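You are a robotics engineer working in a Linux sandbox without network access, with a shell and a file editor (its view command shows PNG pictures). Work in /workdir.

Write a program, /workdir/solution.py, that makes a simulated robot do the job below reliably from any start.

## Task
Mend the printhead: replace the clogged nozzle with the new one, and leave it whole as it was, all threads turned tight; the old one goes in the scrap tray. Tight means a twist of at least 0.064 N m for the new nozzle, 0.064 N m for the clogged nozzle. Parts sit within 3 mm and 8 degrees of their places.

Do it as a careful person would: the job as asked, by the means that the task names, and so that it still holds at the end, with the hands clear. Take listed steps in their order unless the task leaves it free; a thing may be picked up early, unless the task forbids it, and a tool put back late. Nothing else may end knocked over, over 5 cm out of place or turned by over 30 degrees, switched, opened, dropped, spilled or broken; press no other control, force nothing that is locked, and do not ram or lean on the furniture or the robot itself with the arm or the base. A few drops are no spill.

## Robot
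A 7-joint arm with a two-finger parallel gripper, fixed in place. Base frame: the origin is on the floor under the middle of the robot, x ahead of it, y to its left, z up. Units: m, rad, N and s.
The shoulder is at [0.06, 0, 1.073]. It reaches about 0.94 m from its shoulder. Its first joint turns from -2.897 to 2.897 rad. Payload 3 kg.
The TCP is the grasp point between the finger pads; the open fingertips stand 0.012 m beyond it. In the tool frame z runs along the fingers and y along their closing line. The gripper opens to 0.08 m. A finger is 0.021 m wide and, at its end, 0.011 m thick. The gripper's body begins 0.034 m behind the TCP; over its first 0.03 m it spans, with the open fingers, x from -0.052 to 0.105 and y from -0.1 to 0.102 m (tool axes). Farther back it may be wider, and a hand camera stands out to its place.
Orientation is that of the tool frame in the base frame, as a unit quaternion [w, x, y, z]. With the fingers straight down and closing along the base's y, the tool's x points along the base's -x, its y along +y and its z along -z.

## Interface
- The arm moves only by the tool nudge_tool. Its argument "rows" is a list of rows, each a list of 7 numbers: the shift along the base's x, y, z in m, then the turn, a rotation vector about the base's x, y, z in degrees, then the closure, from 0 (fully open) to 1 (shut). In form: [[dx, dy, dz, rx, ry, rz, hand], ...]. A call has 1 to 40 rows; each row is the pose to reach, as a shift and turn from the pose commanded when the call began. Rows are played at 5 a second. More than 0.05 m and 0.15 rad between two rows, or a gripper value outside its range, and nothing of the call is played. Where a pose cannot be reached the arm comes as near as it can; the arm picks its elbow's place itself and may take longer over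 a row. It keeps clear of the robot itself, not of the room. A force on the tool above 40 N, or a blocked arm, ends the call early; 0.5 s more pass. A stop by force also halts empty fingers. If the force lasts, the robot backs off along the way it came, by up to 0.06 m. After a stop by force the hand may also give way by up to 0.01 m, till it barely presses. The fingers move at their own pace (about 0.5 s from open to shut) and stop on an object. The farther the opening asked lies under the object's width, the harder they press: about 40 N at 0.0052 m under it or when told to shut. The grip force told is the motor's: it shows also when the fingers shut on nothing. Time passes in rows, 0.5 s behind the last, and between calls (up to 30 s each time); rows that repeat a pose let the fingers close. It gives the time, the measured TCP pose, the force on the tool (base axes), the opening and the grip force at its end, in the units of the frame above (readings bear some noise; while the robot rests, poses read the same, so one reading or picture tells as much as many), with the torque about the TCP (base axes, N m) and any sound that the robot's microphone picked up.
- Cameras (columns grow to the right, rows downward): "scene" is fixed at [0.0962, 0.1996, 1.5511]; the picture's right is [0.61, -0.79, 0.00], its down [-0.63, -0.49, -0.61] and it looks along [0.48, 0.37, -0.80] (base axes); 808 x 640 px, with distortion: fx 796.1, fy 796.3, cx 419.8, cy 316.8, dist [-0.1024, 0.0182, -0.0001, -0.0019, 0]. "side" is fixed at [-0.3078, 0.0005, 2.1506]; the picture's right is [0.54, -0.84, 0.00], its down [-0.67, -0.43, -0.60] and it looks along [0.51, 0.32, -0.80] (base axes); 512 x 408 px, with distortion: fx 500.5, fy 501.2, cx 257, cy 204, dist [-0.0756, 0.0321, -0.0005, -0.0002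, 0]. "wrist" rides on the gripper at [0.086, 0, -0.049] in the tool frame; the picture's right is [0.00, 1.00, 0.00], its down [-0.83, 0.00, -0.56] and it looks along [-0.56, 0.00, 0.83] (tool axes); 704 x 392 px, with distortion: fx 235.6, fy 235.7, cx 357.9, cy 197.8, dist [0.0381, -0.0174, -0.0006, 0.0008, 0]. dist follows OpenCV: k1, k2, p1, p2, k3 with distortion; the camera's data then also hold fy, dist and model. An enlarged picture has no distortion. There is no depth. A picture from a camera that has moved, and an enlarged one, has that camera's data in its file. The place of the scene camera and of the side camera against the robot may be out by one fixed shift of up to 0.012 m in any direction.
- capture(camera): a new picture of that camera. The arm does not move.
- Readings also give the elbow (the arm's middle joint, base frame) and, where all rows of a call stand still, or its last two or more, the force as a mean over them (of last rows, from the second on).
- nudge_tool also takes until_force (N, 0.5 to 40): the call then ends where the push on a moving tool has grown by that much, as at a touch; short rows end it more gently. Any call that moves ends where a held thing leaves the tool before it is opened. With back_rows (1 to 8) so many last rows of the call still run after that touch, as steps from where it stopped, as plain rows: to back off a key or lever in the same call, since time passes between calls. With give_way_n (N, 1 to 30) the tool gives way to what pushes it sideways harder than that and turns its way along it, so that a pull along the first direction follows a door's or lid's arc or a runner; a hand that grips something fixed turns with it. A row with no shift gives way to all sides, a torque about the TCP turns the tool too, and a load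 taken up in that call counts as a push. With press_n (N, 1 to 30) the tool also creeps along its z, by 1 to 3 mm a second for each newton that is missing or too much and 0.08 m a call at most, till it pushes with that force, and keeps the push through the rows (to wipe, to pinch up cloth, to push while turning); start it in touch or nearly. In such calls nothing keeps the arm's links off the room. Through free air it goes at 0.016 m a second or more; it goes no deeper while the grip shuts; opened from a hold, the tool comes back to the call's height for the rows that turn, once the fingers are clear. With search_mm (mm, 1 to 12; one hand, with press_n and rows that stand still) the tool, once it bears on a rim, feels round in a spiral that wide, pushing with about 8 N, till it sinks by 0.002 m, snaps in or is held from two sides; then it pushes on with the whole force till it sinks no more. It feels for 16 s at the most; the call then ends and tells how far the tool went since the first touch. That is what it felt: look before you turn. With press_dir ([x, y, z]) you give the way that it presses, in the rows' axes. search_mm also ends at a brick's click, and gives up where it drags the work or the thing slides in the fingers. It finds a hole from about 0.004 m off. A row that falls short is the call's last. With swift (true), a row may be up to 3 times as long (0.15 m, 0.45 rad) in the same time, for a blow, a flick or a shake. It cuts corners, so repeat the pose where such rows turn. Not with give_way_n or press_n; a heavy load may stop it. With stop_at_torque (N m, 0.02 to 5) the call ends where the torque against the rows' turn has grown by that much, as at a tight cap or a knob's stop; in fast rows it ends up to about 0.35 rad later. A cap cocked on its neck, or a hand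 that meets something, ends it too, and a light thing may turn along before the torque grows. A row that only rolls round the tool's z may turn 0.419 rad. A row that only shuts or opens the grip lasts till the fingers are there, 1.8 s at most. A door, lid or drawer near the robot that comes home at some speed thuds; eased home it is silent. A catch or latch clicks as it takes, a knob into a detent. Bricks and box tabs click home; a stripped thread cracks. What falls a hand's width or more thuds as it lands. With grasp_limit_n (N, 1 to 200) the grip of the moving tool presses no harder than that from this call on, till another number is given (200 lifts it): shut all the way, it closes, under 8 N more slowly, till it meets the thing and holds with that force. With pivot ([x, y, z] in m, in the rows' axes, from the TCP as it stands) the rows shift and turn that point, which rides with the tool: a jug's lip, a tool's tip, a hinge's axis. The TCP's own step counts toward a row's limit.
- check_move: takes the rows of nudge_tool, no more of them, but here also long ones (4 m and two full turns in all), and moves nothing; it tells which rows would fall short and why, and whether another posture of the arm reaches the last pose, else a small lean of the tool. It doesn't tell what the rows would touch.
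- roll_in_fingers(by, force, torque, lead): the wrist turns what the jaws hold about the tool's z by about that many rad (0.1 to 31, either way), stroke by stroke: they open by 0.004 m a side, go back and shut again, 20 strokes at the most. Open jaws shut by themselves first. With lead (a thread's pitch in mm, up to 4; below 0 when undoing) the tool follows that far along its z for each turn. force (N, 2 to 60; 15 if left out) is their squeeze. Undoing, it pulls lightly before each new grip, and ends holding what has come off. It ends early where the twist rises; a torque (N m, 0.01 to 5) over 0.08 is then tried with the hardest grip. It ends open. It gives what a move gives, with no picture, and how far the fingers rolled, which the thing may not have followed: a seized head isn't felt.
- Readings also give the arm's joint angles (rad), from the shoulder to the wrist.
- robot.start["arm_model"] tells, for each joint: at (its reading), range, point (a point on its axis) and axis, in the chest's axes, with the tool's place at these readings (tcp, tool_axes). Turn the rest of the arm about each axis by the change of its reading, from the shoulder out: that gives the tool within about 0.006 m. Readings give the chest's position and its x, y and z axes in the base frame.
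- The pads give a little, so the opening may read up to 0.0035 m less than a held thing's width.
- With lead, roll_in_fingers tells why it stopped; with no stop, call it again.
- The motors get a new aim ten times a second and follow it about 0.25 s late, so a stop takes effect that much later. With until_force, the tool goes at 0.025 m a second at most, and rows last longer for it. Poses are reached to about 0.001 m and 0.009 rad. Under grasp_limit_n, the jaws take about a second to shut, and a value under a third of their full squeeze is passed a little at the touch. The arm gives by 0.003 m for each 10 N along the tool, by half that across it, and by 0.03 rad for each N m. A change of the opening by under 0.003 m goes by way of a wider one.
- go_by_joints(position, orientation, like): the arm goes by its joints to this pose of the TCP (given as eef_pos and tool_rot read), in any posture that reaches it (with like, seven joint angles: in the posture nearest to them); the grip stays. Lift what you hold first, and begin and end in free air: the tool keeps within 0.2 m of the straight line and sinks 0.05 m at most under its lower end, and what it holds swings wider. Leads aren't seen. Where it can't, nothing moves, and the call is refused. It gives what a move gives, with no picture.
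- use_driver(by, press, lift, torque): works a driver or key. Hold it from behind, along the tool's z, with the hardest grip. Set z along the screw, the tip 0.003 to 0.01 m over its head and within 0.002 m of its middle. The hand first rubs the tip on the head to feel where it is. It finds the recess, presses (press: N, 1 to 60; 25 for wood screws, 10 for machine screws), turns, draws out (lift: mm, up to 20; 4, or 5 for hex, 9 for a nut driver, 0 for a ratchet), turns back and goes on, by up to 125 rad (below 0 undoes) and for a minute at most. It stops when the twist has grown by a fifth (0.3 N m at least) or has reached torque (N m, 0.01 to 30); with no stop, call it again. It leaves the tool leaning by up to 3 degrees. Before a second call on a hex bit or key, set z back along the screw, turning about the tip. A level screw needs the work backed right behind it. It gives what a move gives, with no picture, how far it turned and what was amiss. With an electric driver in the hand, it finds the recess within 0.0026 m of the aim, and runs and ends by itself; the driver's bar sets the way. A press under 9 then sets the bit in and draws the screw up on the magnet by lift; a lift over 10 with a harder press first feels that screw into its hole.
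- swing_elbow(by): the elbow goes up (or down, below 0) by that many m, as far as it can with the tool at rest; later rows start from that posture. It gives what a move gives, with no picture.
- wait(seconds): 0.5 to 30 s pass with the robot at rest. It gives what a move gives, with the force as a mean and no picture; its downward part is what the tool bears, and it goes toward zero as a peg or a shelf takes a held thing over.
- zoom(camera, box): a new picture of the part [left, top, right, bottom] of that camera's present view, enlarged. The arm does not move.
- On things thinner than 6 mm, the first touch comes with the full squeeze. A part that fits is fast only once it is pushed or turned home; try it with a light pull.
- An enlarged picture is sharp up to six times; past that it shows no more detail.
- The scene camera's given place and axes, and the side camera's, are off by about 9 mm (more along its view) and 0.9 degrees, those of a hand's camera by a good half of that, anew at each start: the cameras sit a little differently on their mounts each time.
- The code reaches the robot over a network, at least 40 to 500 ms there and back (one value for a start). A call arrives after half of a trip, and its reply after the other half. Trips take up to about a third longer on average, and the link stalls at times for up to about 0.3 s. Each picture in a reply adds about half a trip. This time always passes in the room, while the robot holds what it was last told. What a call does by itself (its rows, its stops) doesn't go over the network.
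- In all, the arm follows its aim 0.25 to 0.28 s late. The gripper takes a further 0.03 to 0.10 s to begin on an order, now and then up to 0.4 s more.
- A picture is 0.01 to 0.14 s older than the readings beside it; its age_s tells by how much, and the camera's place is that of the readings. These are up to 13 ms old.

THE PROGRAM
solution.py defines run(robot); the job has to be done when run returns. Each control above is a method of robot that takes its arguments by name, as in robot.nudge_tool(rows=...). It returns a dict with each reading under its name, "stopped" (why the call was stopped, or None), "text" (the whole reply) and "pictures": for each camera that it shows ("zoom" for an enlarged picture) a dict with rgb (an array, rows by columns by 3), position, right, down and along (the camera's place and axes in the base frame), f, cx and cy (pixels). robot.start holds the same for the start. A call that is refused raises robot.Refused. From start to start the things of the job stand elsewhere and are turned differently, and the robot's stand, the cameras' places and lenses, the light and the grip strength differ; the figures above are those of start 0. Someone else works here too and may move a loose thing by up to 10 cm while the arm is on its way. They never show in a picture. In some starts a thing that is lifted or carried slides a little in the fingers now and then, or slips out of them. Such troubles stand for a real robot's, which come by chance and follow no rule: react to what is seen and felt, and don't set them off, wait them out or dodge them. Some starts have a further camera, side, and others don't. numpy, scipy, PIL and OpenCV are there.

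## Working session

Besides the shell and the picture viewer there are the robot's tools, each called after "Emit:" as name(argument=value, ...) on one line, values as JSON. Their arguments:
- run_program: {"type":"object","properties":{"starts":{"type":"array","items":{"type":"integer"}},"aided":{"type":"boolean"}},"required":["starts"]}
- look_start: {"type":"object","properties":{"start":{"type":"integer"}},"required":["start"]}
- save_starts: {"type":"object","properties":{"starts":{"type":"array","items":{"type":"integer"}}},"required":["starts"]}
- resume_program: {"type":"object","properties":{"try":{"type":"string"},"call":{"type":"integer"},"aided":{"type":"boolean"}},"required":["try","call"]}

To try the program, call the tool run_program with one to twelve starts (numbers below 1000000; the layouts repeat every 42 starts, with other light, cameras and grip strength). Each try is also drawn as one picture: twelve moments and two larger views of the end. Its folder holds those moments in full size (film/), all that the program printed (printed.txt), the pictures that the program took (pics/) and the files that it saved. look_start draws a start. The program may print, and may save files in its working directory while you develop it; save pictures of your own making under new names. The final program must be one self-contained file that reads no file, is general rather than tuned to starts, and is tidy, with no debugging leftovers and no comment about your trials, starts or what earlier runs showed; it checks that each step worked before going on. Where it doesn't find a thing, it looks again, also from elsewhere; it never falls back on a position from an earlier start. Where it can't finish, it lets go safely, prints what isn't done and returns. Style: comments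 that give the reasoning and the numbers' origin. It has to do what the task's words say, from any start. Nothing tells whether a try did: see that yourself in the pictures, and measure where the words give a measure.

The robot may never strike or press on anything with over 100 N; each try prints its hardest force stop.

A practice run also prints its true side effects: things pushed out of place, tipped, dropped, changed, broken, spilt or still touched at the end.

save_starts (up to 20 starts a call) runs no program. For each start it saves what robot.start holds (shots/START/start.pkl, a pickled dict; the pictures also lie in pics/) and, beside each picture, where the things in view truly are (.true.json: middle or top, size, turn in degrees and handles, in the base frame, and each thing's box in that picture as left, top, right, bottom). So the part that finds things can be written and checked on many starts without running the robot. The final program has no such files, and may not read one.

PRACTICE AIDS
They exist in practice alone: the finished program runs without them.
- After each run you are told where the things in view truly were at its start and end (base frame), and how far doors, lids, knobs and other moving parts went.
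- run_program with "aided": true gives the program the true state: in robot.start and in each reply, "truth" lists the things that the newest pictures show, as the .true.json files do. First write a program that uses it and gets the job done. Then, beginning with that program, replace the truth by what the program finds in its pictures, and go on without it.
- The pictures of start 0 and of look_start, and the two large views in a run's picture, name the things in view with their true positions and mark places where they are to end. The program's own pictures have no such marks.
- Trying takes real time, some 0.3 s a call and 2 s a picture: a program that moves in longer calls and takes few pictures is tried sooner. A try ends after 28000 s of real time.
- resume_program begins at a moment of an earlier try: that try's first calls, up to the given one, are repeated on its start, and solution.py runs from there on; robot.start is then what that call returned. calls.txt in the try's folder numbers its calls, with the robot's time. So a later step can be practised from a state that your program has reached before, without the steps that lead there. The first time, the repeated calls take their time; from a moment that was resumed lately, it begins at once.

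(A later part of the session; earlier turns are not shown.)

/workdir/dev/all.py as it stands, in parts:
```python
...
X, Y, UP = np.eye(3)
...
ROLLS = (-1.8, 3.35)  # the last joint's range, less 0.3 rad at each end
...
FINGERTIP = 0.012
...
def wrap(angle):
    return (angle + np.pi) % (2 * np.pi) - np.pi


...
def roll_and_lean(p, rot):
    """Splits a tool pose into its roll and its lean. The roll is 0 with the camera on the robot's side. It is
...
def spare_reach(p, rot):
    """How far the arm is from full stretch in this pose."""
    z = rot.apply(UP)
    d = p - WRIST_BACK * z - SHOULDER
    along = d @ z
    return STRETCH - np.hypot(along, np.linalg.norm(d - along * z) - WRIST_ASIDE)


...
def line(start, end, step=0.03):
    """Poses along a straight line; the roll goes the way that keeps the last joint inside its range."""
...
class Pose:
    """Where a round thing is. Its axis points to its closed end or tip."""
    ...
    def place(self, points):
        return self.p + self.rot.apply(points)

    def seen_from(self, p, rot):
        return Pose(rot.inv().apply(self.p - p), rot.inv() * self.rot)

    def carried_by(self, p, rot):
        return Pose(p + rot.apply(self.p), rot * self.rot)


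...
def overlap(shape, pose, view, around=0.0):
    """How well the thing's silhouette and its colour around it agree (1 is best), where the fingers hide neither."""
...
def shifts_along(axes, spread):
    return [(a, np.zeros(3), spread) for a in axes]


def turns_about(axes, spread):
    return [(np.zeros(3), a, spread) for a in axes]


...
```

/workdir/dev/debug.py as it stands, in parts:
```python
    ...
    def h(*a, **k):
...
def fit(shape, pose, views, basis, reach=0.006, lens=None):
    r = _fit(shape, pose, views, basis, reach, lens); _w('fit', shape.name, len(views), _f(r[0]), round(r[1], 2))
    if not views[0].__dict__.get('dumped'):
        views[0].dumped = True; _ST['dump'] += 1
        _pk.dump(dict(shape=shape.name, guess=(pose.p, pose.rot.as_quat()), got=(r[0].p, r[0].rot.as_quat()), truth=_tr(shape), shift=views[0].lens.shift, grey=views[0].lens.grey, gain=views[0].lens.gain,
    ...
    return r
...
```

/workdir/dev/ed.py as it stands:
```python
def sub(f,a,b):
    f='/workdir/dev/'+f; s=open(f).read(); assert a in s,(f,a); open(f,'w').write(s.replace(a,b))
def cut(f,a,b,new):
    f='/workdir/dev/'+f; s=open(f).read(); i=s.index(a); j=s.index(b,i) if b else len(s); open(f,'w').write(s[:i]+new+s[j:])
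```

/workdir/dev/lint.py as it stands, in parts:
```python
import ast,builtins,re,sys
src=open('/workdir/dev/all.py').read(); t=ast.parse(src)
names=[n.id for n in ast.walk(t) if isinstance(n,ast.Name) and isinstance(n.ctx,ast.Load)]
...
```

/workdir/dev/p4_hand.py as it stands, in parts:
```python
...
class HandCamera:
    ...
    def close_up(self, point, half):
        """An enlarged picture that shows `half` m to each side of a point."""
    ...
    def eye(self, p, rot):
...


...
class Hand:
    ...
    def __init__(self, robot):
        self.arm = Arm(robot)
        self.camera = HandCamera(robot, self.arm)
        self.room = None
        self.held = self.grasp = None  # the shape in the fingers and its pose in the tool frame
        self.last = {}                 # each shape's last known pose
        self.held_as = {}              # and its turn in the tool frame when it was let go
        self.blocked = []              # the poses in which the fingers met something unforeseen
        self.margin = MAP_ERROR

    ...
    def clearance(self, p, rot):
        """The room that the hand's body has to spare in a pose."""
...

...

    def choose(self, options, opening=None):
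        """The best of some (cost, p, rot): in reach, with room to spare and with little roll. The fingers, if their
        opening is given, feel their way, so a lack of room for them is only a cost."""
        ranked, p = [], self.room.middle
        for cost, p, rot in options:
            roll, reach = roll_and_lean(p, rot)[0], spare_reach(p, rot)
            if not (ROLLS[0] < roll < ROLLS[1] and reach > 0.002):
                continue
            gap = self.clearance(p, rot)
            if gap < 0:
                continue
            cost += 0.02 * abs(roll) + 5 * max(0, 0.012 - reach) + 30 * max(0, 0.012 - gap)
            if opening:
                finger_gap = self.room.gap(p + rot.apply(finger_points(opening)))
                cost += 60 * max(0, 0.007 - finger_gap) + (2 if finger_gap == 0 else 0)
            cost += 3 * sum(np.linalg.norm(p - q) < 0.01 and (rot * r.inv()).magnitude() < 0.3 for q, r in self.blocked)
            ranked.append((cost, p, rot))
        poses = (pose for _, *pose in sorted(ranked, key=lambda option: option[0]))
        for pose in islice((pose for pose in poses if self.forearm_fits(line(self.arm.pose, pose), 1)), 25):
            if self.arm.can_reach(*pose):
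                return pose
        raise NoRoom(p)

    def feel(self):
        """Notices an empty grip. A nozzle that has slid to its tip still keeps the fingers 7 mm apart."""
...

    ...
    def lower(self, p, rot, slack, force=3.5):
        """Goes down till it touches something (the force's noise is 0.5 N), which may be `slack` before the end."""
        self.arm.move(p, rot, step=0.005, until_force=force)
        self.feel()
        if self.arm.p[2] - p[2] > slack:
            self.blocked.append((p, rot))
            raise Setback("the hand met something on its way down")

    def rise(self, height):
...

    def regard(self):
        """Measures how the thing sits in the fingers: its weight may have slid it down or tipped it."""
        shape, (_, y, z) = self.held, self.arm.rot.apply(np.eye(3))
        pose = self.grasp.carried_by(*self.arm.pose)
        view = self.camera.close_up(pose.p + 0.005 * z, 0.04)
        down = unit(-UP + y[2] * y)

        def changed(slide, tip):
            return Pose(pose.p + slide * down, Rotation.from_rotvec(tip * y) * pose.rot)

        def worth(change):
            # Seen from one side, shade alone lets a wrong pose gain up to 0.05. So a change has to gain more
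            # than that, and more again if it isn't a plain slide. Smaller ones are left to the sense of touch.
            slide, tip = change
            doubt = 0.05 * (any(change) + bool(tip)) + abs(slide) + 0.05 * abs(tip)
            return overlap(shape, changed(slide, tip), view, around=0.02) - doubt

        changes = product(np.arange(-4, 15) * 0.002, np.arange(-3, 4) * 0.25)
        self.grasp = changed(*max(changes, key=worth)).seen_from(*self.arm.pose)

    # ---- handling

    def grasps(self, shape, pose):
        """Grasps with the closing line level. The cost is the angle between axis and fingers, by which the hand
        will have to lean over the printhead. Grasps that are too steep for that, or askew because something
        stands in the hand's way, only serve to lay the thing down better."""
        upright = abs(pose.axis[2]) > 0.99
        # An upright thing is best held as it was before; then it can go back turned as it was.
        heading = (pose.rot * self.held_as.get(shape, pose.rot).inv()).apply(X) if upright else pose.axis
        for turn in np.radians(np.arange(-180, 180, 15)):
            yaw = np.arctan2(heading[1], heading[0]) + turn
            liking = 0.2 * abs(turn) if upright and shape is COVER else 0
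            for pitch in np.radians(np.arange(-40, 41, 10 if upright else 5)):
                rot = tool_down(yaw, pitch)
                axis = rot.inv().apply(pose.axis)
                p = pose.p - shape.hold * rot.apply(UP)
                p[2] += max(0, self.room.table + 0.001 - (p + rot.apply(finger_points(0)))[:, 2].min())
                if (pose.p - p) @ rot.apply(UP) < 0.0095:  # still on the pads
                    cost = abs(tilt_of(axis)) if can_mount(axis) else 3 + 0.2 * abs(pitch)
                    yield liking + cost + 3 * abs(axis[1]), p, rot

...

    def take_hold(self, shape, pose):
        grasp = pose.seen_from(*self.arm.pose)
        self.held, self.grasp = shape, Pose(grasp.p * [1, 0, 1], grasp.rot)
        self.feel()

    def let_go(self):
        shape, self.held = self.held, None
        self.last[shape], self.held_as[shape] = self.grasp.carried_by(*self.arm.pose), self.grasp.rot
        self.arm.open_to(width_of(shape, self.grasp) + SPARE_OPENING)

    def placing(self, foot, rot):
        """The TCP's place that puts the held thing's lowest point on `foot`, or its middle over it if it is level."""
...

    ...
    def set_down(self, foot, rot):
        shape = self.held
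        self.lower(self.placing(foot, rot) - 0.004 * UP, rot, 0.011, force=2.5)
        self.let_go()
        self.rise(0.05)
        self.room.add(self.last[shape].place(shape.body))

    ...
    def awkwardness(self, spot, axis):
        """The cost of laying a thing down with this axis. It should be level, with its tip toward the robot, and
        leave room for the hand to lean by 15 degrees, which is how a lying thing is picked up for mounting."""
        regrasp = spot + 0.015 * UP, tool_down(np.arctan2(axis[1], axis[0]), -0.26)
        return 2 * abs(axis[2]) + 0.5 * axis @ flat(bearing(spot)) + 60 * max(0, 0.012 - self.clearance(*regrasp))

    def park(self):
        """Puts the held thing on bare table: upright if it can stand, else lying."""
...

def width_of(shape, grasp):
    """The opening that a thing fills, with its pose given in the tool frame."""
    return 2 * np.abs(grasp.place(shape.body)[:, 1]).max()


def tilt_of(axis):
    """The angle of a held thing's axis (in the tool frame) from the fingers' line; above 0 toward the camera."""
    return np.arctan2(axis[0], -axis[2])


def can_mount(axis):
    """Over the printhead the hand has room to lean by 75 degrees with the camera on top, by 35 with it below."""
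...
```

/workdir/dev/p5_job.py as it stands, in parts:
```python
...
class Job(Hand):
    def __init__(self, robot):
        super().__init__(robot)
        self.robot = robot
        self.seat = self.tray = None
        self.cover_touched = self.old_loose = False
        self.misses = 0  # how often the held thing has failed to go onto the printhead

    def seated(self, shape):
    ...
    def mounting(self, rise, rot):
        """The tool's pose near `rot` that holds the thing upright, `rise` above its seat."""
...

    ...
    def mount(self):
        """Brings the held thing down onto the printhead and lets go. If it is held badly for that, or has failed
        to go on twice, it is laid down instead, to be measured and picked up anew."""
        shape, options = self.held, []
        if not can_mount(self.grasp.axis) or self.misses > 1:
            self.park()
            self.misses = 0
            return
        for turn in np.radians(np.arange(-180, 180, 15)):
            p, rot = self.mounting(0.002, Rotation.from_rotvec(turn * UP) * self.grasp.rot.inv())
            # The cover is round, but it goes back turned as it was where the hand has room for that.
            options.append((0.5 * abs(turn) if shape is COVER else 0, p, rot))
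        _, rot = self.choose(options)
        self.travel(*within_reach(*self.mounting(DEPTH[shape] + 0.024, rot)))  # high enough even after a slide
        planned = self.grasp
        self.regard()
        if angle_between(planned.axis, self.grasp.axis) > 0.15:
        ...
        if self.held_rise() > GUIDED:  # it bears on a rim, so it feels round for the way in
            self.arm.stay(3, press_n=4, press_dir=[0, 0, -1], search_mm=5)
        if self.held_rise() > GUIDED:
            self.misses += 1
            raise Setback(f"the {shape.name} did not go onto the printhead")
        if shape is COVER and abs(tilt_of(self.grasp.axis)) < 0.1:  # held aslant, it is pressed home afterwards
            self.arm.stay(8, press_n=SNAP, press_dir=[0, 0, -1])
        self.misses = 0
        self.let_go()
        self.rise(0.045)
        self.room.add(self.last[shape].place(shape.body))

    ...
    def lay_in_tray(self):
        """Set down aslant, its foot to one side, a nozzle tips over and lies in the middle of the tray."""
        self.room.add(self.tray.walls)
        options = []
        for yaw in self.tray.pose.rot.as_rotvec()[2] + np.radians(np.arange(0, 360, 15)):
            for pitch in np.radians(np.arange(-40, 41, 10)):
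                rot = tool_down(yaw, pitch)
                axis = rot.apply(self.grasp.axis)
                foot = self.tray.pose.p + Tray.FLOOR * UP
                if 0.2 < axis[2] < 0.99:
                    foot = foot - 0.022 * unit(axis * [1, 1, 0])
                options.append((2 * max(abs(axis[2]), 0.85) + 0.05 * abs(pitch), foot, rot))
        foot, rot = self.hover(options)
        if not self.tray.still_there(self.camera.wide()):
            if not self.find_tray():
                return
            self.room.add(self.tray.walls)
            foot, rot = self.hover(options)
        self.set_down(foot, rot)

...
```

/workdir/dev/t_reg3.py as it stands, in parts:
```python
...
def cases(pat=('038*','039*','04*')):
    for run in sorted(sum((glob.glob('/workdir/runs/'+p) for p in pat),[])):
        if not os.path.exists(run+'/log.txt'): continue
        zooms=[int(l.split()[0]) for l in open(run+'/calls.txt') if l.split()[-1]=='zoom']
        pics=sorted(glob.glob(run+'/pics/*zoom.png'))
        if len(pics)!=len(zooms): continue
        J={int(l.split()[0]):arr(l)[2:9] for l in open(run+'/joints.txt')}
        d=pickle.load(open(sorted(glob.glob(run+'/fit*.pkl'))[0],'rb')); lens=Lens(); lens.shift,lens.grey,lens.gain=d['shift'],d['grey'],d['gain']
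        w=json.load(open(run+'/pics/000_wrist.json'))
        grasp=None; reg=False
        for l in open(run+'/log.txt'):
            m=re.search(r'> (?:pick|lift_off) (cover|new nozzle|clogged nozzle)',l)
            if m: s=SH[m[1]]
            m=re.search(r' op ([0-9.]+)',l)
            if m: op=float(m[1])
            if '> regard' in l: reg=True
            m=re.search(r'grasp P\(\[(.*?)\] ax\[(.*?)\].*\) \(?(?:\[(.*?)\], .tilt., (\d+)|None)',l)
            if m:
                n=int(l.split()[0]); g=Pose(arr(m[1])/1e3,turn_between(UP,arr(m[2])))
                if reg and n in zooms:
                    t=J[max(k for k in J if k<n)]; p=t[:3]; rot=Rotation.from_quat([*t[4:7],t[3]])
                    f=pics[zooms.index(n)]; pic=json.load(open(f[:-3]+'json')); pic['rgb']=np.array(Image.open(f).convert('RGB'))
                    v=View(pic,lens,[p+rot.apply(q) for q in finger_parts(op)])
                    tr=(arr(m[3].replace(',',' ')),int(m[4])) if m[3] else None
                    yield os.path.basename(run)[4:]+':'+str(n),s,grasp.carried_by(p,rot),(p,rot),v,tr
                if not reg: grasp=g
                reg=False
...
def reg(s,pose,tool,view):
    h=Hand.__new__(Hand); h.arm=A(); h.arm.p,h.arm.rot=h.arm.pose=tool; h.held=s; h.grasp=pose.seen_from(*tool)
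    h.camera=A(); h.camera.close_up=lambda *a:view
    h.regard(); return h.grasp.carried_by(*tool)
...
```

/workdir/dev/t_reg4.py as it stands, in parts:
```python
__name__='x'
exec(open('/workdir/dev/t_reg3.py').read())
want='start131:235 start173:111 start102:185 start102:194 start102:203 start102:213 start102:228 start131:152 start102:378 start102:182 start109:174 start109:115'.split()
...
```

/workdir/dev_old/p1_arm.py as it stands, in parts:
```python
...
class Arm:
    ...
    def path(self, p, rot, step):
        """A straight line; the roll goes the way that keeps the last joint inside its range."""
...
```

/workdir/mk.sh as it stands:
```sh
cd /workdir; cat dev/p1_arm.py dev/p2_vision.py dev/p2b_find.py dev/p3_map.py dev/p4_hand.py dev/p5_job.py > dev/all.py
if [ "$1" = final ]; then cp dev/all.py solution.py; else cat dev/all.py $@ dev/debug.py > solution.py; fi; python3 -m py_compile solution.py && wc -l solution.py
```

View /workdir/c.png

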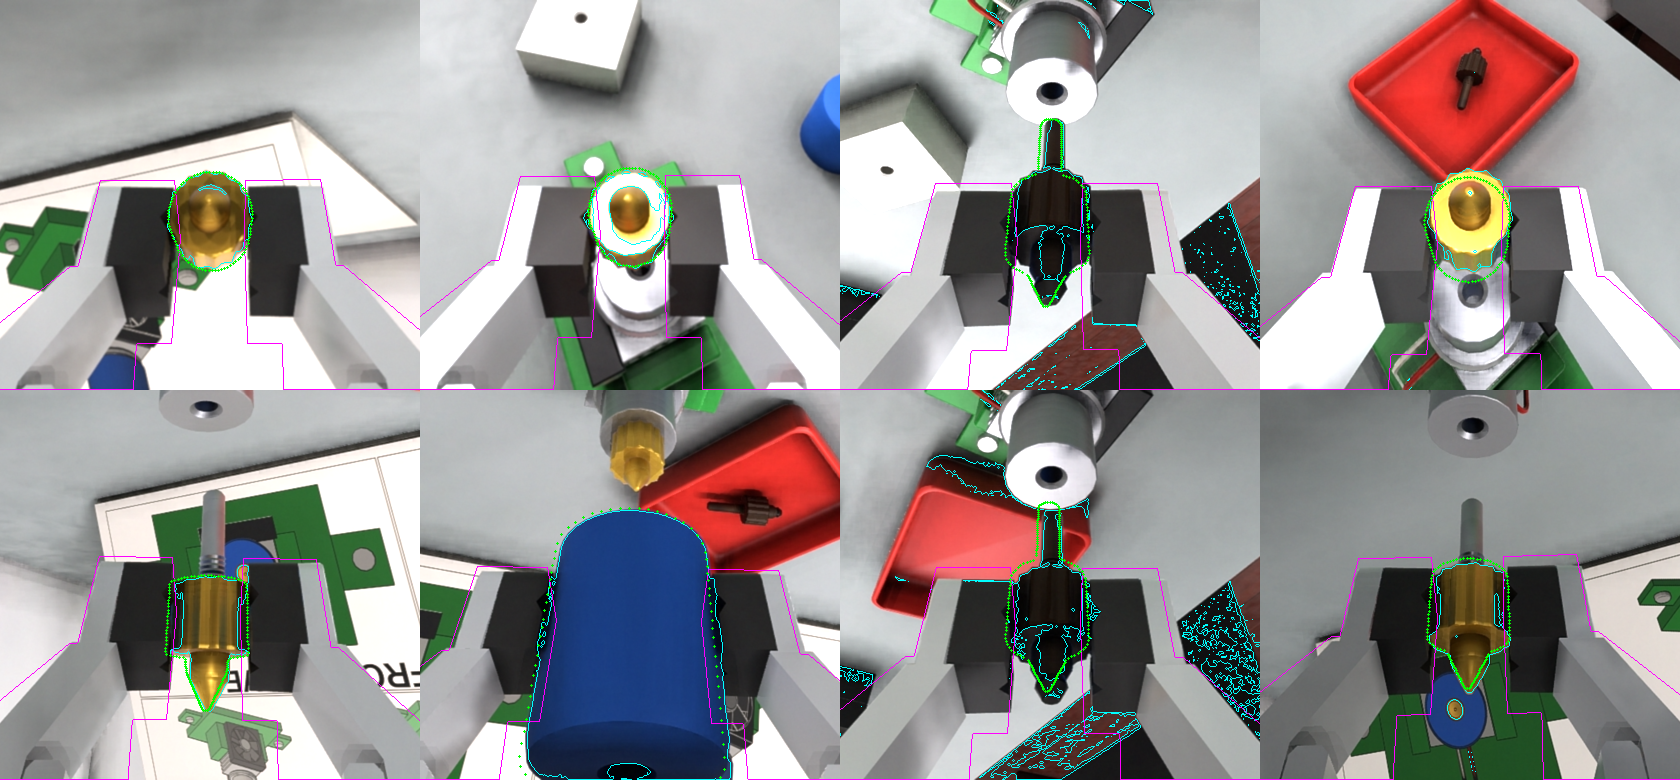

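```bash
cd /workdir; cp -r dev /tmp/dev_e6; python3 - <<'E'
exec(open('/workdir/dev/ed.py').read())
cut('p4_hand.py','''    def regard(self):''','''    # ---- handling''','''    def regard(self):
        """Measures how the thing sits in the fingers: its weight may have slid it down or tipped it."""
        shape, grasp, tool = self.held, self.grasp, self.arm.pose
        x, y, z = self.arm.rot.apply(np.eye(3))
        view = self.camera.close_up(grasp.carried_by(*tool).p + 0.005 * z, 0.04)
        # If the hand has leant since the last look, "down" has had all the directions between.
        sweep = wrap(self.down - down_in(self.arm.rot))
        self.down = down_in(self.arm.rot)
        headings = self.down + np.linspace(0, sweep, 1 + int(abs(sweep) / 0.3))

        def changed(slide, tip, heading):
            shift = slide * np.array([np.sin(heading), 0, np.cos(heading)])
            return Pose(grasp.p + shift, Rotation.from_rotvec(tip * Y) * grasp.rot)

        def worth(change):
            # Seen from one side, shade alone lets a wrong pose gain up to 0.05. So a change has to gain more
            # than that, and more again if it isn't a plain slide. Smaller ones are left to the sense of touch.
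            (slide, tip, _), pose = change, changed(*change)
            doubt = 0.05 * (bool(slide or tip) + bool(tip)) + abs(slide) + 0.05 * abs(tip)
            doubt += pinched(shape, pose) < self.arm.opening - 0.003  # the fingers would have shut farther
            return overlap(shape, pose.carried_by(*tool), view, around=0.02) - doubt

        change = max(product(np.arange(-4, 15) * 0.002, np.arange(-4, 5) * 0.25, headings), key=worth)
        self.grasp = changed(*change)
        if any(change[:2]):  # a clean outline tells it more finely
            basis = shifts_along([x, z], 0.004) + shifts_along([y], 0.001) + turns_about([y], 0.2)
            pose, share = fit(shape, self.grasp.carried_by(*tool), [view], basis, 0.002)
            if share > 0.6:
                self.grasp = centred(pose.seen_from(*tool))

''')
cut('p4_hand.py','''    def take_hold(self, shape, pose):''','''    def let_go(self):''','''    def take_hold(self, shape, pose):
        self.held, self.grasp = shape, centred(pose.seen_from(*self.arm.pose))
        self.down, self.misses = down_in(self.arm.rot), 0
        self.feel()

''')
cut('p4_hand.py','''def width_of(shape, grasp):''','''def tilt_of(axis):''','''def centred(grasp):
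    """A thing's pose in the tool frame, once the fingers have pushed it to their middle."""
    return Pose(grasp.p * [1, 0, 1], grasp.rot)


def width_of(shape, grasp):
    """A held thing's whole width along the closing line."""
    return 2 * np.abs(grasp.place(shape.body)[:, 1]).max()


def pinched(shape, grasp):
    """The width of that part of it which lies between the pads."""
    x, y, z = np.abs(grasp.place(shape.body)).T
    return 2 * y[np.maximum(x, z) < FINGERTIP].max(initial=0)


def down_in(rot):
    """The angle of "down" from the fingers' line; above 0 toward the camera."""
    x, _, z = rot.inv().apply(-UP)
    return np.arctan2(x, z)


''')
sub('p4_hand.py','''        self.last = {}                 # each shape's last known pose
''','''        self.down = 0.0                # where "down" was in the tool frame when that pose was measured
        self.misses = 0                # how often the held thing has failed to go where it should
        self.last = {}                 # each shape's last known pose
''')
sub('p4_hand.py','''            self.blocked.append((p, rot))
''','''            self.blocked.append((p, rot))
            self.misses += 1
''')
sub('p4_hand.py','''        shape = self.held
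        self.lower(self.placing(foot, rot) - 0.004 * UP, rot, 0.011, force=2.5)
''','''        """An early touch is taken for an obstacle; but with each miss it is likelier that the thing sticks out."""
        shape = self.held
        self.lower(self.placing(foot, rot) - 0.004 * UP, rot, 0.011 + 0.015 * self.misses, force=2.5)
''')
cut('p4_hand.py','''    def choose(self, options, opening=None):''','''            if opening:''','''    def strain(self, p, rot):
        """A pose's cost for much roll and for little reach or room to spare; infinite if there is none."""
        roll, reach = roll_and_lean(p, rot)[0], spare_reach(p, rot)
        gap = self.clearance(p, rot) if ROLLS[0] < roll < ROLLS[1] and reach > 0.002 else -1
        return np.inf if gap < 0 else 0.02 * abs(roll) + 5 * max(0, 0.012 - reach) + 30 * max(0, 0.012 - gap)

    def choose(self, options, opening=None):
        """The best of some (cost, p, rot) that the arm can reach. The fingers, if their opening is given, feel
        their way, so a lack of room for them is only a cost."""
        ranked, p = [], self.room.middle
        for cost, p, rot in options:
            cost += self.strain(p, rot)
            if cost == np.inf:
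                continue
''')
sub('p4_hand.py','''+ 60 * max(0, 0.012 - self.clearance(*regrasp))''','''+ min(2 * self.strain(*regrasp), 1.2)''')
sub('p4_hand.py','''        leave room for the hand to lean by 15 degrees, which is how a lying thing is picked up for mounting."""''','''        let the hand lean by 15 degrees, which is how a lying thing is picked up for mounting."""''')
sub('p4_hand.py','''                    cost = abs(tilt_of(axis)) if can_mount(axis) else 3 + 0.2 * abs(pitch)
''','''                    cost = abs(tilt_of(axis)) if can_mount(axis) else 3 + 0.2 * abs(pitch) + 3 * max(axis[2], 0)
''')
sub('p4_hand.py','''only serve to lay the thing down better."""''','''only serve to lay the thing down better; the less upside down, the better."""''')
sub('p5_job.py','''        self.misses = 0  # how often the held thing has failed to go onto the printhead
''','')
sub('p5_job.py','''            self.park()
            self.misses = 0
            return
''','''            self.park()
            return
''')
sub('p5_job.py','''        self.misses = 0
        self.let_go()''','''        self.let_go()''')
sub('p5_job.py','''                options.append((2 * max(abs(axis[2]), 0.85) + 0.05 * abs(pitch), foot, rot))''','''                stays_up = axis[2] > 0.99  # on its stem, it would stand out over the rim
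                options.append((2 * max(abs(axis[2]), 0.85) + 0.05 * abs(pitch) + 1.5 * stays_up, foot, rot))''')
E
sh mk.sh; python3 dev/lint.py
python3 - <<'E'
import re
s=open('/workdir/dev/t_reg3.py').read()
s=s.replace("yield os.path.basename(run)[4:]+':'+str(n),s,grasp.carried_by(p,rot),(p,rot),v,tr","v.down=down; down=down_in(rot); yield os.path.basename(run)[4:]+':'+str(n),s,grasp.carried_by(p,rot),(p,rot),v,tr")
s=s.replace("if not reg: grasp=g","if not reg: grasp=g; t=J[max(k for k in J if k<=n)]; down=down_in(Rotation.from_quat([*t[4:7],t[3]]))")
s=s.replace("v.down=down;","v.down=down; v.op=op;").replace("h.held=s;","h.held=s; h.down=view.down; h.arm.opening=view.op;")
open('/workdir/dev/t_reg3.py','w').write(s)
E
python3 dev/t_reg3.py | awk '{ if ($(NF-5)!=$(NF-10) || 0) print }' | head -70
```

```text
1702 solution.py
undefined set()
unused {'run'}
unused attrs set()
self undefined set()
long []
start131:34    cover tilt    0 o0 0.95 err  0.9   0 -> o 0.95 err  0.9   0 0.2s
start131:37    cover tilt    0 o0 0.96 err  1.1   0 -> o 0.96 err  1.1   0 0.2s
start131:57    clogg tilt   -1 o0 0.53 err  1.7  -1 -> o 0.53 err  1.7  -1 0.3s
start131:60    clogg tilt   -1 o0 0.83 err  1.7   1 -> o 0.83 err  1.7   1 0.6s
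start131:112   new n tilt  100 o0 0.93 err  1.0   0 -> o 0.93 err  1.0   0 0.3s
start131:115   new n tilt  100 o0 0.94 err  0.9   1 -> o 0.94 err  0.9   1 0.3s
start131:149   new n tilt   70 o0 0.93 err  0.6  -0 -> o 0.93 err  0.6  -0 0.3s
start131:152   new n tilt   70 o0 0.55 err  0.7  -1 -> o 0.55 err  0.7  -1 1.6s
start131:232   cover tilt  -10 o0 0.93 err  2.6   0 -> o 0.93 err  2.6   0 0.2s
start131:235   cover tilt  -10 o0 0.54 err 15.1  -9 -> o 0.98 err  0.7   2 0.3s
start173:32    cover tilt   -0 o0 0.98 err  0.9   0 -> o 0.98 err  0.9   0 0.2s
start173:35    cover tilt   -0 o0 0.98 err  1.1  -0 -> o 0.98 err  1.1  -0 0.2s
start173:55    clogg tilt    0 o0 0.45 err  1.7  -1 -> o 0.51 err  2.5  -1 0.5s
start173:59    clogg tilt    0 o0 0.76 err  1.7   1 -> o 0.76 err  1.7   1 0.6s
start173:108   new n tilt   75 o0 0.91 err  1.0   0 -> o 0.91 err  1.0   0 0.3s
start173:111   new n tilt   75 o0 0.77 err  2.2   0 -> o 0.93 err  5.0   0 1.8s
start173:161   cover tilt    0 o0 0.98 err  0.7   0 -> o 0.98 err  0.7   0 0.2s
start173:164   cover tilt    0 o0 0.99 err  0.5   0 -> o 0.99 err  0.5   0 0.2s
start102:33    cover tilt    0 o0 0.97 err  1.0   0 -> o 0.97 err  1.0   0 0.2s
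start102:71    clogg tilt   -0 o0 0.49 err  0.5  -1 -> o 0.49 err  0.5  -1 0.3s
start102:74    clogg tilt   -0 o0 0.75 err  2.3   1 -> o 0.75 err  2.3   1 0.3s
start102:124   new n tilt    0 o0 0.95 err  0.3   0 -> o 0.95 err  0.3   0 0.3s
start102:127   new n tilt    0 o0 0.88 err  0.1   0 -> o 0.88 err  0.1   0 0.3s
start102:182   cover tilt   74 o0 0.90 err  0.7  -1 -> o 0.90 err  0.7  -1 0.2s
start102:185   cover tilt   74 o0 0.52 err 16.3 -34 -> o 0.98 err  0.5  -6 1.4s
start102:194   cover tilt   74 o0 0.53 err 16.5 -35 -> o 0.60 err 18.3 -35 0.2s
start102:203   cover tilt   74 o0 0.50 err 17.7 -36 -> o 0.95 err  1.4  -6 1.4s
start102:208   cover tilt   74 o0 0.54 err 16.6 -34 -> o 0.97 err  0.9  -6 0.4s
start102:213   cover tilt   74 o0 0.53 err 16.7 -34 -> o 0.95 err  1.6  -7 0.4s
start102:218   cover tilt   74 o0 0.55 err 16.7 -34 -> o 0.97 err  1.7  -6 0.4s
start102:223   cover tilt   74 o0 0.57 err 15.8 -32 -> o 0.92 err  1.4  -6 0.3s
start102:228   cover tilt   74 o0 0.58 err 16.5 -31 -> o 0.94 err  1.6  -6 0.3s
start102:266   cover tilt -170 o0 0.96 err  1.0  -1 -> o 0.96 err  1.0  -1 0.2s
start102:270   cover tilt -170 o0 0.94 err  0.6  -0 -> o 0.94 err  0.6  -0 0.4s
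start102:304   cover tilt -140 o0 0.90 err  0.9  -0 -> o 0.90 err  0.9  -0 0.2s
start102:307   cover tilt -140 o0 0.92 err  0.3   1 -> o 0.92 err  0.3   1 0.9s
start102:338   cover tilt  -50 o0 0.97 err  1.1  -0 -> o 0.97 err  1.1  -0 0.2s
start102:341   cover tilt  -50 o0 0.97 err  0.8  -0 -> o 0.97 err  0.8  -0 0.2s
start102:375   cover tilt   75 o0 0.93 err  0.6  -0 -> o 0.93 err  0.6  -0 0.2s
start102:378   cover tilt   75 o0 0.89 err  0.7   0 -> o 0.89 err  0.7   0 1.3s
start109:34    cover tilt   -0 o0 0.95 err  1.4   0 -> o 0.95 err  1.4   0 0.2s
start109:37    cover tilt    0 o0 0.96 err  0.9  -0 -> o 0.96 err  0.9  -0 0.2s
start109:57    clogg tilt    0 o0 0.45 err  1.6  -1 -> o 0.45 err  1.6  -1 0.3s
start109:60    clogg tilt    0 o0 0.83 err  1.1  -1 -> o 0.83 err  1.1  -1 0.6s
start109:112   new n tilt  -20 o0 0.88 err  0.5  -1 -> o 0.88 err  0.5  -1 0.3s
start109:115   new n tilt  -20 o0 0.85 err  0.4  -1 -> o 0.85 err  0.4  -1 0.3s
start109:171   cover tilt    0 o0 0.96 err  0.4   0 -> o 0.96 err  0.4   0 0.2s
start109:174   cover tilt    0 o0 0.91 err  0.3   0 -> o 0.91 err  0.3   0 0.2s
start84:34     cover tilt    0 o0 0.93 err  0.9   0 -> o 0.93 err  0.9   0 0.2s
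start84:37     cover tilt    0 o0 0.97 err  0.6   0 -> o 0.97 err  0.6   0 0.2s
start84:57     clogg tilt   -0 o0 0.32 err  0.9  -1 -> o 0.32 err  0.9  -1 0.3s
start84:60     clogg tilt   -0 o0 0.79 err  1.2   0 -> o 0.79 err  1.2   0 0.6s
start84:110    new n tilt   -0 o0 0.90 err  0.5  -1 -> o 0.90 err  0.5  -1 0.3s
start84:113    new n tilt   -0 o0 0.89 err  0.8  -1 -> o 0.89 err  0.8  -1 0.3s
start84:169    cover tilt   -0 o0 0.98 err  0.1   0 -> o 0.98 err  0.1   0 0.2s
start84:172    cover tilt   -0 o0 0.97 err  1.1   0 -> o 0.97 err  1.1   0 0.2s
start99:34     cover tilt    0 o0 0.93 err  0.7   0 -> o 0.93 err  0.7   0 0.2s
start99:37     cover tilt    0 o0 0.94 err  0.5   0 -> o 0.94 err  0.5   0 0.2s
start99:55     clogg tilt   -0 o0 0.39 err  1.0   0 -> o 0.39 err  1.0   0 0.3s
start99:59     clogg tilt   -0 o0 0.85 err  1.0   0 -> o 0.85 err  1.0   0 0.6s
start99:111    new n tilt  -10 o0 0.95 err  0.9   0 -> o 0.95 err  0.9   0 0.3s
start99:114    new n tilt  -10 o0 0.84 err  0.9   0 -> o 0.84 err  0.9   0 0.3s
start99:167    cover tilt    0 o0 0.95 err  0.8   0 -> o 0.95 err  0.8   0 0.2s
start99:170    cover tilt    0 o0 0.89 err  0.2   0 -> o 0.89 err  0.2   0 0.2s
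```

```bash
cd /workdir; ls; cat mk.sh; wc -l dev/p*.py solution.py; ls runs | tail -8
```

```text
__pycache__
c.png
c2.png
crop.py
dev
dev_old
lg.sh
m0.png
m12.png
m18.png
m24.png
m6.png
mk.sh
pics
runs
shots
solution.py
start0
tab.py
cd /workdir; cat dev/p1_arm.py dev/p2_vision.py dev/p2b_find.py dev/p3_map.py dev/p4_hand.py dev/p5_job.py > dev/all.py
if [ "$1" = final ]; then cp dev/all.py solution.py; else cat dev/all.py $@ dev/debug.py > solution.py; fi; python3 -m py_compile solution.py && wc -l solution.py
   270 dev/p1_arm.py
   250 dev/p2_vision.py
    46 dev/p2b_find.py
   227 dev/p3_map.py
   445 dev/p4_hand.py
   387 dev/p5_job.py
     7 dev/plan.py
     1 dev/plan_.py
  1702 solution.py
  3335 total
037_start89
037_start94
038_start131
038_start173
039_start102
039_start109
039_start84
039_start99
```

Emit:
run_program(starts=[144,215,186,228], aided=true)

```text
start 144: the program ran to its end; ended at 614 s after 196 calls; force stops 0; side effects: none; picture: runs/040_start144/film.png
truly, at the start (base frame, m): new nozzle middle [0.53, 0.024, 0.76], turned 11.0 degrees; heater cover middle [0.733, -0.017, 0.818], turned -45.0 degrees; clogged nozzle middle [0.733, -0.017, 0.821], turned -45.0 degrees; scrap tray top [0.825, 0.014, 0.744], turned -50.0 degrees; ring finger tip middle [0.468, 0.236, 0.852], turned to 0.0 degrees (shut 0.0, open 95.0); long finger link middle [0.489, 0.182, 0.795], turned to 85.0 degrees (shut 0.0, open 95.0); long finger tip middle [0.472, 0.163, 0.777], turned to 85.0 degrees (shut 0.0, open 95.0); ring finger link middle [0.471, 0.233, 0.814], turned to 0.0 degrees (shut 0.0, open 95.0); printed long finger middle [0.505, 0.198, 0.78], turned -45.0 degrees; thumb tip middle [0.441, 0.264, 0.82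], turned to 0.0 degrees (shut 0.0, open 95.0); printed ring finger middle [0.473, 0.231, 0.78], turned -45.0 degrees; index finger tip middle [0.416, 0.288, 0.85], turned to 0.0 degrees (shut 0.0, open 95.0); printed thumb middle [0.441, 0.264, 0.78], turned -45.0 degrees; index finger link middle [0.411, 0.293, 0.814], turned to 0.0 degrees (shut 0.0, open 95.0); finger holder middle [0.446, 0.269, 0.758], turned -45.0 degrees; nozzle block middle [0.664, 0.173, 0.753], turned -40.0 degrees
truly, at the end (base frame, m): new nozzle middle [0.733, -0.017, 0.821], turned -74.0 degrees; heater cover middle [0.733, -0.017, 0.818], turned -45.0 degrees; clogged nozzle middle [0.822, 0.003, 0.752], turned 147.0 degrees; scrap tray top [0.825, 0.014, 0.744], turned -50.0 degrees; long finger link middle [0.489, 0.182, 0.795], turned to 85.0 degrees (shut 0.0, open 95.0); ring finger tip middle [0.468, 0.236, 0.852], turned to 0.0 degrees (shut 0.0, open 95.0); long finger tip middle [0.472, 0.163, 0.777], turned to 85.0 degrees (shut 0.0, open 95.0); printed long finger middle [0.505, 0.198, 0.78], turned -45.0 degrees; ring finger link middle [0.471, 0.233, 0.814], turned to 0.0 degrees (shut 0.0, open 95.0); nozzle block middle [0.664, 0.173, 0.753], turned -40.0 degrees; printed ring finger middle [0.473, 0.231, 0.78], turned -45.0 degrees; thumb tip middle [0.441, 0.264, 0.82], turned to 0.0 degrees (shut 0.0, open 95.0); index finger tip middle [0.416, 0.288, 0.85], turned to 0.0 degrees (shut 0.0, open 95.0); scrap tray middle [0.825, 0.014, 0.751], turned -50.0 degrees; printed thumb middle [0.441, 0.264, 0.78], turned -45.0 degrees; index finger link middle [0.411, 0.293, 0.814], turned to 0.0 degrees (shut 0.0, open 95.0)
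truly, parts that move: ring finger tip turns from 0 (shut) to 95 (open) degrees: 0 at the start, 0 to 0 on the way, 0 at the end; long finger link turns from 0 (shut) to 95 (open) degrees: 85 at the start, 85 to 85 on the way, 85 at the end; long finger tip turns from 0 (shut) to 95 (open) degrees: 85 at the start, 85 to 85 on the way, 85 at the end; ring finger link turns from 0 (shut) to 95 (open) degrees: 0 at the start, 0 to 0 on the way, 0 at the end; thumb tip turns from 0 (shut) to 95 (open) degrees: 0 at the start, 0 to 0 on the way, 0 at the end; index finger tip turns from 0 (shut) to 95 (open) degrees: 0 at the start, 0 to 0 on the way, 0 at the end; index finger link turns from 0 (shut) to 95 (open) degrees: 0 at the start, 0 to 0 on the way, 0 at the end
The printhead is mended.

start 215: the program ran to its end; ended at 591 s after 238 calls; force stops 0; side effects: none; picture: runs/040_start215/film.png
truly, at the start (base frame, m): new nozzle middle [0.383, 0.646, 0.748], turned -163.0 degrees; heater cover middle [0.48, 0.556, 0.818], turned 0.0 degrees; clogged nozzle middle [0.48, 0.556, 0.821], turned 0.0 degrees; scrap tray top [0.576, 0.489, 0.744], turned 99.0 degrees; ring finger tip middle [0.114, 0.548, 0.852], turned to 0.0 degrees (shut 0.0, open 95.0); index finger tip middle [0.041, 0.548, 0.85], turned to 0.0 degrees (shut 0.0, open 95.0); thumb tip middle [0.075, 0.548, 0.82], turned to 0.0 degrees (shut 0.0, open 95.0); ring finger link middle [0.119, 0.548, 0.814], turned to 0.0 degrees (shut 0.0, open 95.0); index finger link middle [0.033, 0.548, 0.814], turned to 0.0 degrees (shut 0.0, open 95.0); long finger link middle [0.167, 0.524, 0.795], turned to 85.0 degrees (shut 0.0, open 95.0); printed ring finger middle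 [0.121, 0.548, 0.78], turned 0.0 degrees; printed long finger middle [0.167, 0.547, 0.78], turned 0.0 degrees; long finger tip middle [0.169, 0.499, 0.777], turned to 85.0 degrees (shut 0.0, open 95.0); printed thumb middle [0.075, 0.548, 0.78], turned 0.0 degrees; printed index finger middle [0.029, 0.548, 0.78], turned 0.0 degrees; little finger link middle [-0.017, 0.53, 0.795], turned to 85.0 degrees (shut 0.0, open 95.0)
truly, at the end (base frame, m): new nozzle middle [0.48, 0.556, 0.821], turned 97.0 degrees; heater cover middle [0.48, 0.556, 0.818], turned 0.0 degrees; clogged nozzle middle [0.574, 0.492, 0.752], turned 36.0 degrees; scrap tray top [0.576, 0.489, 0.744], turned 99.0 degrees; nozzle block middle [0.353, 0.572, 0.753], turned -35.0 degrees; long finger link middle [0.167, 0.524, 0.795], turned to 85.0 degrees (shut 0.0, open 95.0); long finger tip middle [0.169, 0.499, 0.777], turned to 85.0 degrees (shut 0.0, open 95.0); ring finger tip middle [0.114, 0.548, 0.852], turned to 0.0 degrees (shut 0.0, open 95.0); printed long finger middle [0.167, 0.547, 0.78], turned 0.0 degrees; scrap tray middle [0.576, 0.489, 0.751], turned 99.0 degrees; ring finger link middle [0.119, 0.548, 0.814], turned to 0.0 degrees (shut 0.0, open 95.0); printed ring finger middle [0.121, 0.548, 0.78], turned 0.0 degrees; thumb tip middle [0.075, 0.548, 0.82], turned to 0.0 degrees (shut 0.0, open 95.0); index finger tip middle [0.041, 0.548, 0.85], turned to 0.0 degrees (shut 0.0, open 95.0); printed thumb middle [0.075, 0.548, 0.78], turned 0.0 degrees; index finger link middle [0.033, 0.548, 0.814], turned to 0.0 degrees (shut 0.0, open 95.0)
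truly, parts that move: ring finger tip turns from 0 (shut) to 95 (open) degrees: 0 at the start, 0 to 0 on the way, 0 at the end; index finger tip turns from 0 (shut) to 95 (open) degrees: 0 at the start, 0 to 0 on the way, 0 at the end; thumb tip turns from 0 (shut) to 95 (open) degrees: 0 at the start, 0 to 0 on the way, 0 at the end; ring finger link turns from 0 (shut) to 95 (open) degrees: 0 at the start, 0 to 0 on the way, 0 at the end; index finger link turns from 0 (shut) to 95 (open) degrees: 0 at the start, 0 to 0 on the way, 0 at the end; long finger link turns from 0 (shut) to 95 (open) degrees: 85 at the start, 85 to 85 on the way, 85 at the end; long finger tip turns from 0 (shut) to 95 (open) degrees: 85 at the start, 85 to 85 on the way, 85 at the end; little finger link turns from 0 (shut) to 95 (open) degrees: 85 at the start, 85 to 85 on the way, 85 at the end
Trying again: the hand met something on its way down.
Trying again: the hand met something on its way down.
The printhead is mended.

start 186: the program ran to its end; ended at 563 s after 196 calls; force stops 0; side effects: none; picture: runs/040_start186/film.png
truly, at the start (base frame, m): new nozzle middle [0.53, 0.024, 0.76], turned 11.0 degrees; heater cover middle [0.733, -0.017, 0.818], turned -45.0 degrees; clogged nozzle middle [0.733, -0.017, 0.821], turned -45.0 degrees; scrap tray top [0.825, 0.014, 0.744], turned -50.0 degrees; index finger tip middle [0.416, 0.288, 0.85], turned to 0.0 degrees (shut 0.0, open 95.0); ring finger tip middle [0.468, 0.236, 0.852], turned to 0.0 degrees (shut 0.0, open 95.0); thumb tip middle [0.441, 0.264, 0.82], turned to 0.0 degrees (shut 0.0, open 95.0); index finger link middle [0.411, 0.293, 0.814], turned to 0.0 degrees (shut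 0.0, open 95.0); ring finger link middle [0.471, 0.233, 0.814], turned to 0.0 degrees (shut 0.0, open 95.0); little finger link middle [0.362, 0.316, 0.795], turned to 85.0 degrees (shut 0.0, open 95.0); long finger link middle [0.489, 0.182, 0.795], turned to 85.0 degrees (shut 0.0, open 95.0); printed thumb middle [0.441, 0.264, 0.78], turned -45.0 degrees; printed index finger middle [0.408, 0.296, 0.78], turned -45.0 degrees; printed ring finger middle [0.473, 0.231, 0.78], turned -45.0 degrees; little finger tip middle [0.35, 0.302, 0.782], turned to 85.0 degrees (shut 0.0, open 95.0); printed little finger middle [0.375, 0.328, 0.78], turned -45.0 degrees
truly, at the end (base frame, m): new nozzle middle [0.733, -0.017, 0.821], turned 86.0 degrees; heater cover middle [0.733, -0.017, 0.818], turned -45.0 degrees; clogged nozzle middle [0.816, 0.002, 0.752], turned -37.0 degrees; scrap tray top [0.825, 0.014, 0.744], turned -50.0 degrees; long finger link middle [0.489, 0.182, 0.795], turned to 85.0 degrees (shut 0.0, open 95.0); ring finger tip middle [0.468, 0.236, 0.852], turned to 0.0 degrees (shut 0.0, open 95.0); long finger tip middle [0.472, 0.163, 0.777], turned to 85.0 degrees (shut 0.0, open 95.0); printed long finger middle [0.505, 0.198, 0.78], turned -45.0 degrees; ring finger link middle [0.471, 0.233, 0.814], turned to 0.0 degrees (shut 0.0, open 95.0); nozzle block middle [0.664, 0.173, 0.753], turned -40.0 degrees; printed ring finger middle [0.473, 0.231, 0.78], turned -45.0 degrees; thumb tip middle [0.441, 0.264, 0.82], turned to 0.0 degrees (shut 0.0, open 95.0); index finger tip middle [0.416, 0.288, 0.85], turned to 0.0 degrees (shut 0.0, open 95.0); scrap tray middle [0.825, 0.014, 0.751], turned -50.0 degrees; printed thumb middle [0.441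, 0.264, 0.78], turned -45.0 degrees; index finger link middle [0.411, 0.293, 0.814], turned to 0.0 degrees (shut 0.0, open 95.0)
truly, parts that move: index finger tip turns from 0 (shut) to 95 (open) degrees: 0 at the start, 0 to 0 on the way, 0 at the end; ring finger tip turns from 0 (shut) to 95 (open) degrees: 0 at the start, 0 to 0 on the way, 0 at the end; thumb tip turns from 0 (shut) to 95 (open) degrees: 0 at the start, 0 to 0 on the way, 0 at the end; index finger link turns from 0 (shut) to 95 (open) degrees: 0 at the start, 0 to 0 on the way, 0 at the end; ring finger link turns from 0 (shut) to 95 (open) degrees: 0 at the start, 0 to 0 on the way, 0 at the end; little finger link turns from 0 (shut) to 95 (open) degrees: 85 at the start, 85 to 85 on the way, 85 at the end; long finger link turns from 0 (shut) to 95 (open) degrees: 85 at the start, 85 to 85 on the way, 85 at the end; little finger tip turns from 0 (shut) to 95 (open) degrees: 85 at the start, 85 to 85 on the way, 85 at the end
The printhead is mended.

start 228: the program ran to its end; ended at 571 s after 214 calls; force stops 0; side effects: none; picture: runs/040_start228/film.png
truly, at the start (base frame, m): new nozzle middle [0.53, 0.024, 0.76], turned 11.0 degrees; heater cover middle [0.733, -0.017, 0.818], turned -45.0 degrees; clogged nozzle middle [0.733, -0.017, 0.821], turned -45.0 degrees; scrap tray top [0.825, 0.014, 0.744], turned -50.0 degrees
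truly, at the end (base frame, m): new nozzle middle [0.733, -0.017, 0.821], turned -78.0 degrees; heater cover middle [0.733, -0.017, 0.818], turned -33.0 degrees; clogged nozzle middle [0.821, 0.015, 0.752], turned 99.0 degrees; scrap tray top [0.825, 0.014, 0.744], turned -50.0 degrees; long finger link middle [0.489, 0.182, 0.795], turned to 85.0 degrees (shut 0.0, open 95.0); ring finger tip middle [0.468, 0.236, 0.852], turned to 0.0 degrees (shut 0.0, open 95.0); long finger tip middle [0.472, 0.163, 0.777], turned to 85.0 degrees (shut 0.0, open 95.0); printed long finger middle [0.505, 0.198, 0.78], turned -45.0 degrees; ring finger link middle [0.471, 0.233, 0.814], turned to 0.0 degrees (shut 0.0, open 95.0); nozzle block middle [0.664, 0.173, 0.753], turned -40.0 degrees; printed ring finger middle [0.473, 0.231, 0.78], turned -45.0 degrees; thumb tip middle [0.441, 0.264, 0.82], turned to 0.0 degrees (shut 0.0, open 95.0); index finger tip middle [0.416, 0.288, 0.85], turned to 0.0 degrees (shut 0.0, open 95.0); scrap tray middle [0.825, 0.014, 0.751], turned -50.0 degrees; printed thumb middle [0.441, 0.264, 0.78], turned -45.0 degrees; index finger link middle [0.411, 0.293, 0.814], turned to 0.0 degrees (shut 0.0, open 95.0)
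truly, parts that move: long finger link turns from 0 (shut) to 95 (open) degrees: 85 at the start, 85 to 85 on the way, 85 at the end; ring finger tip turns from 0 (shut) to 95 (open) degrees: 0 at the start, 0 to 0 on the way, 0 at the end; long finger tip turns from 0 (shut) to 95 (open) degrees: 85 at the start, 85 to 85 on the way, 85 at the end; ring finger link turns from 0 (shut) to 95 (open) degrees: 0 at the start, 0 to 0 on the way, 0 at the end; thumb tip turns from 0 (shut) to 95 (open) degrees: 0 at the start, 0 to 0 on the way, 0 at the end; index finger tip turns from 0 (shut) to 95 (open) degrees: 0 at the start, 0 to 0 on the way, 0 at the end; index finger link turns from 0 (shut) to 95 (open) degrees: 0 at the start, 0 to 0 on the way, 0 at the end
The printhead is mended.
```

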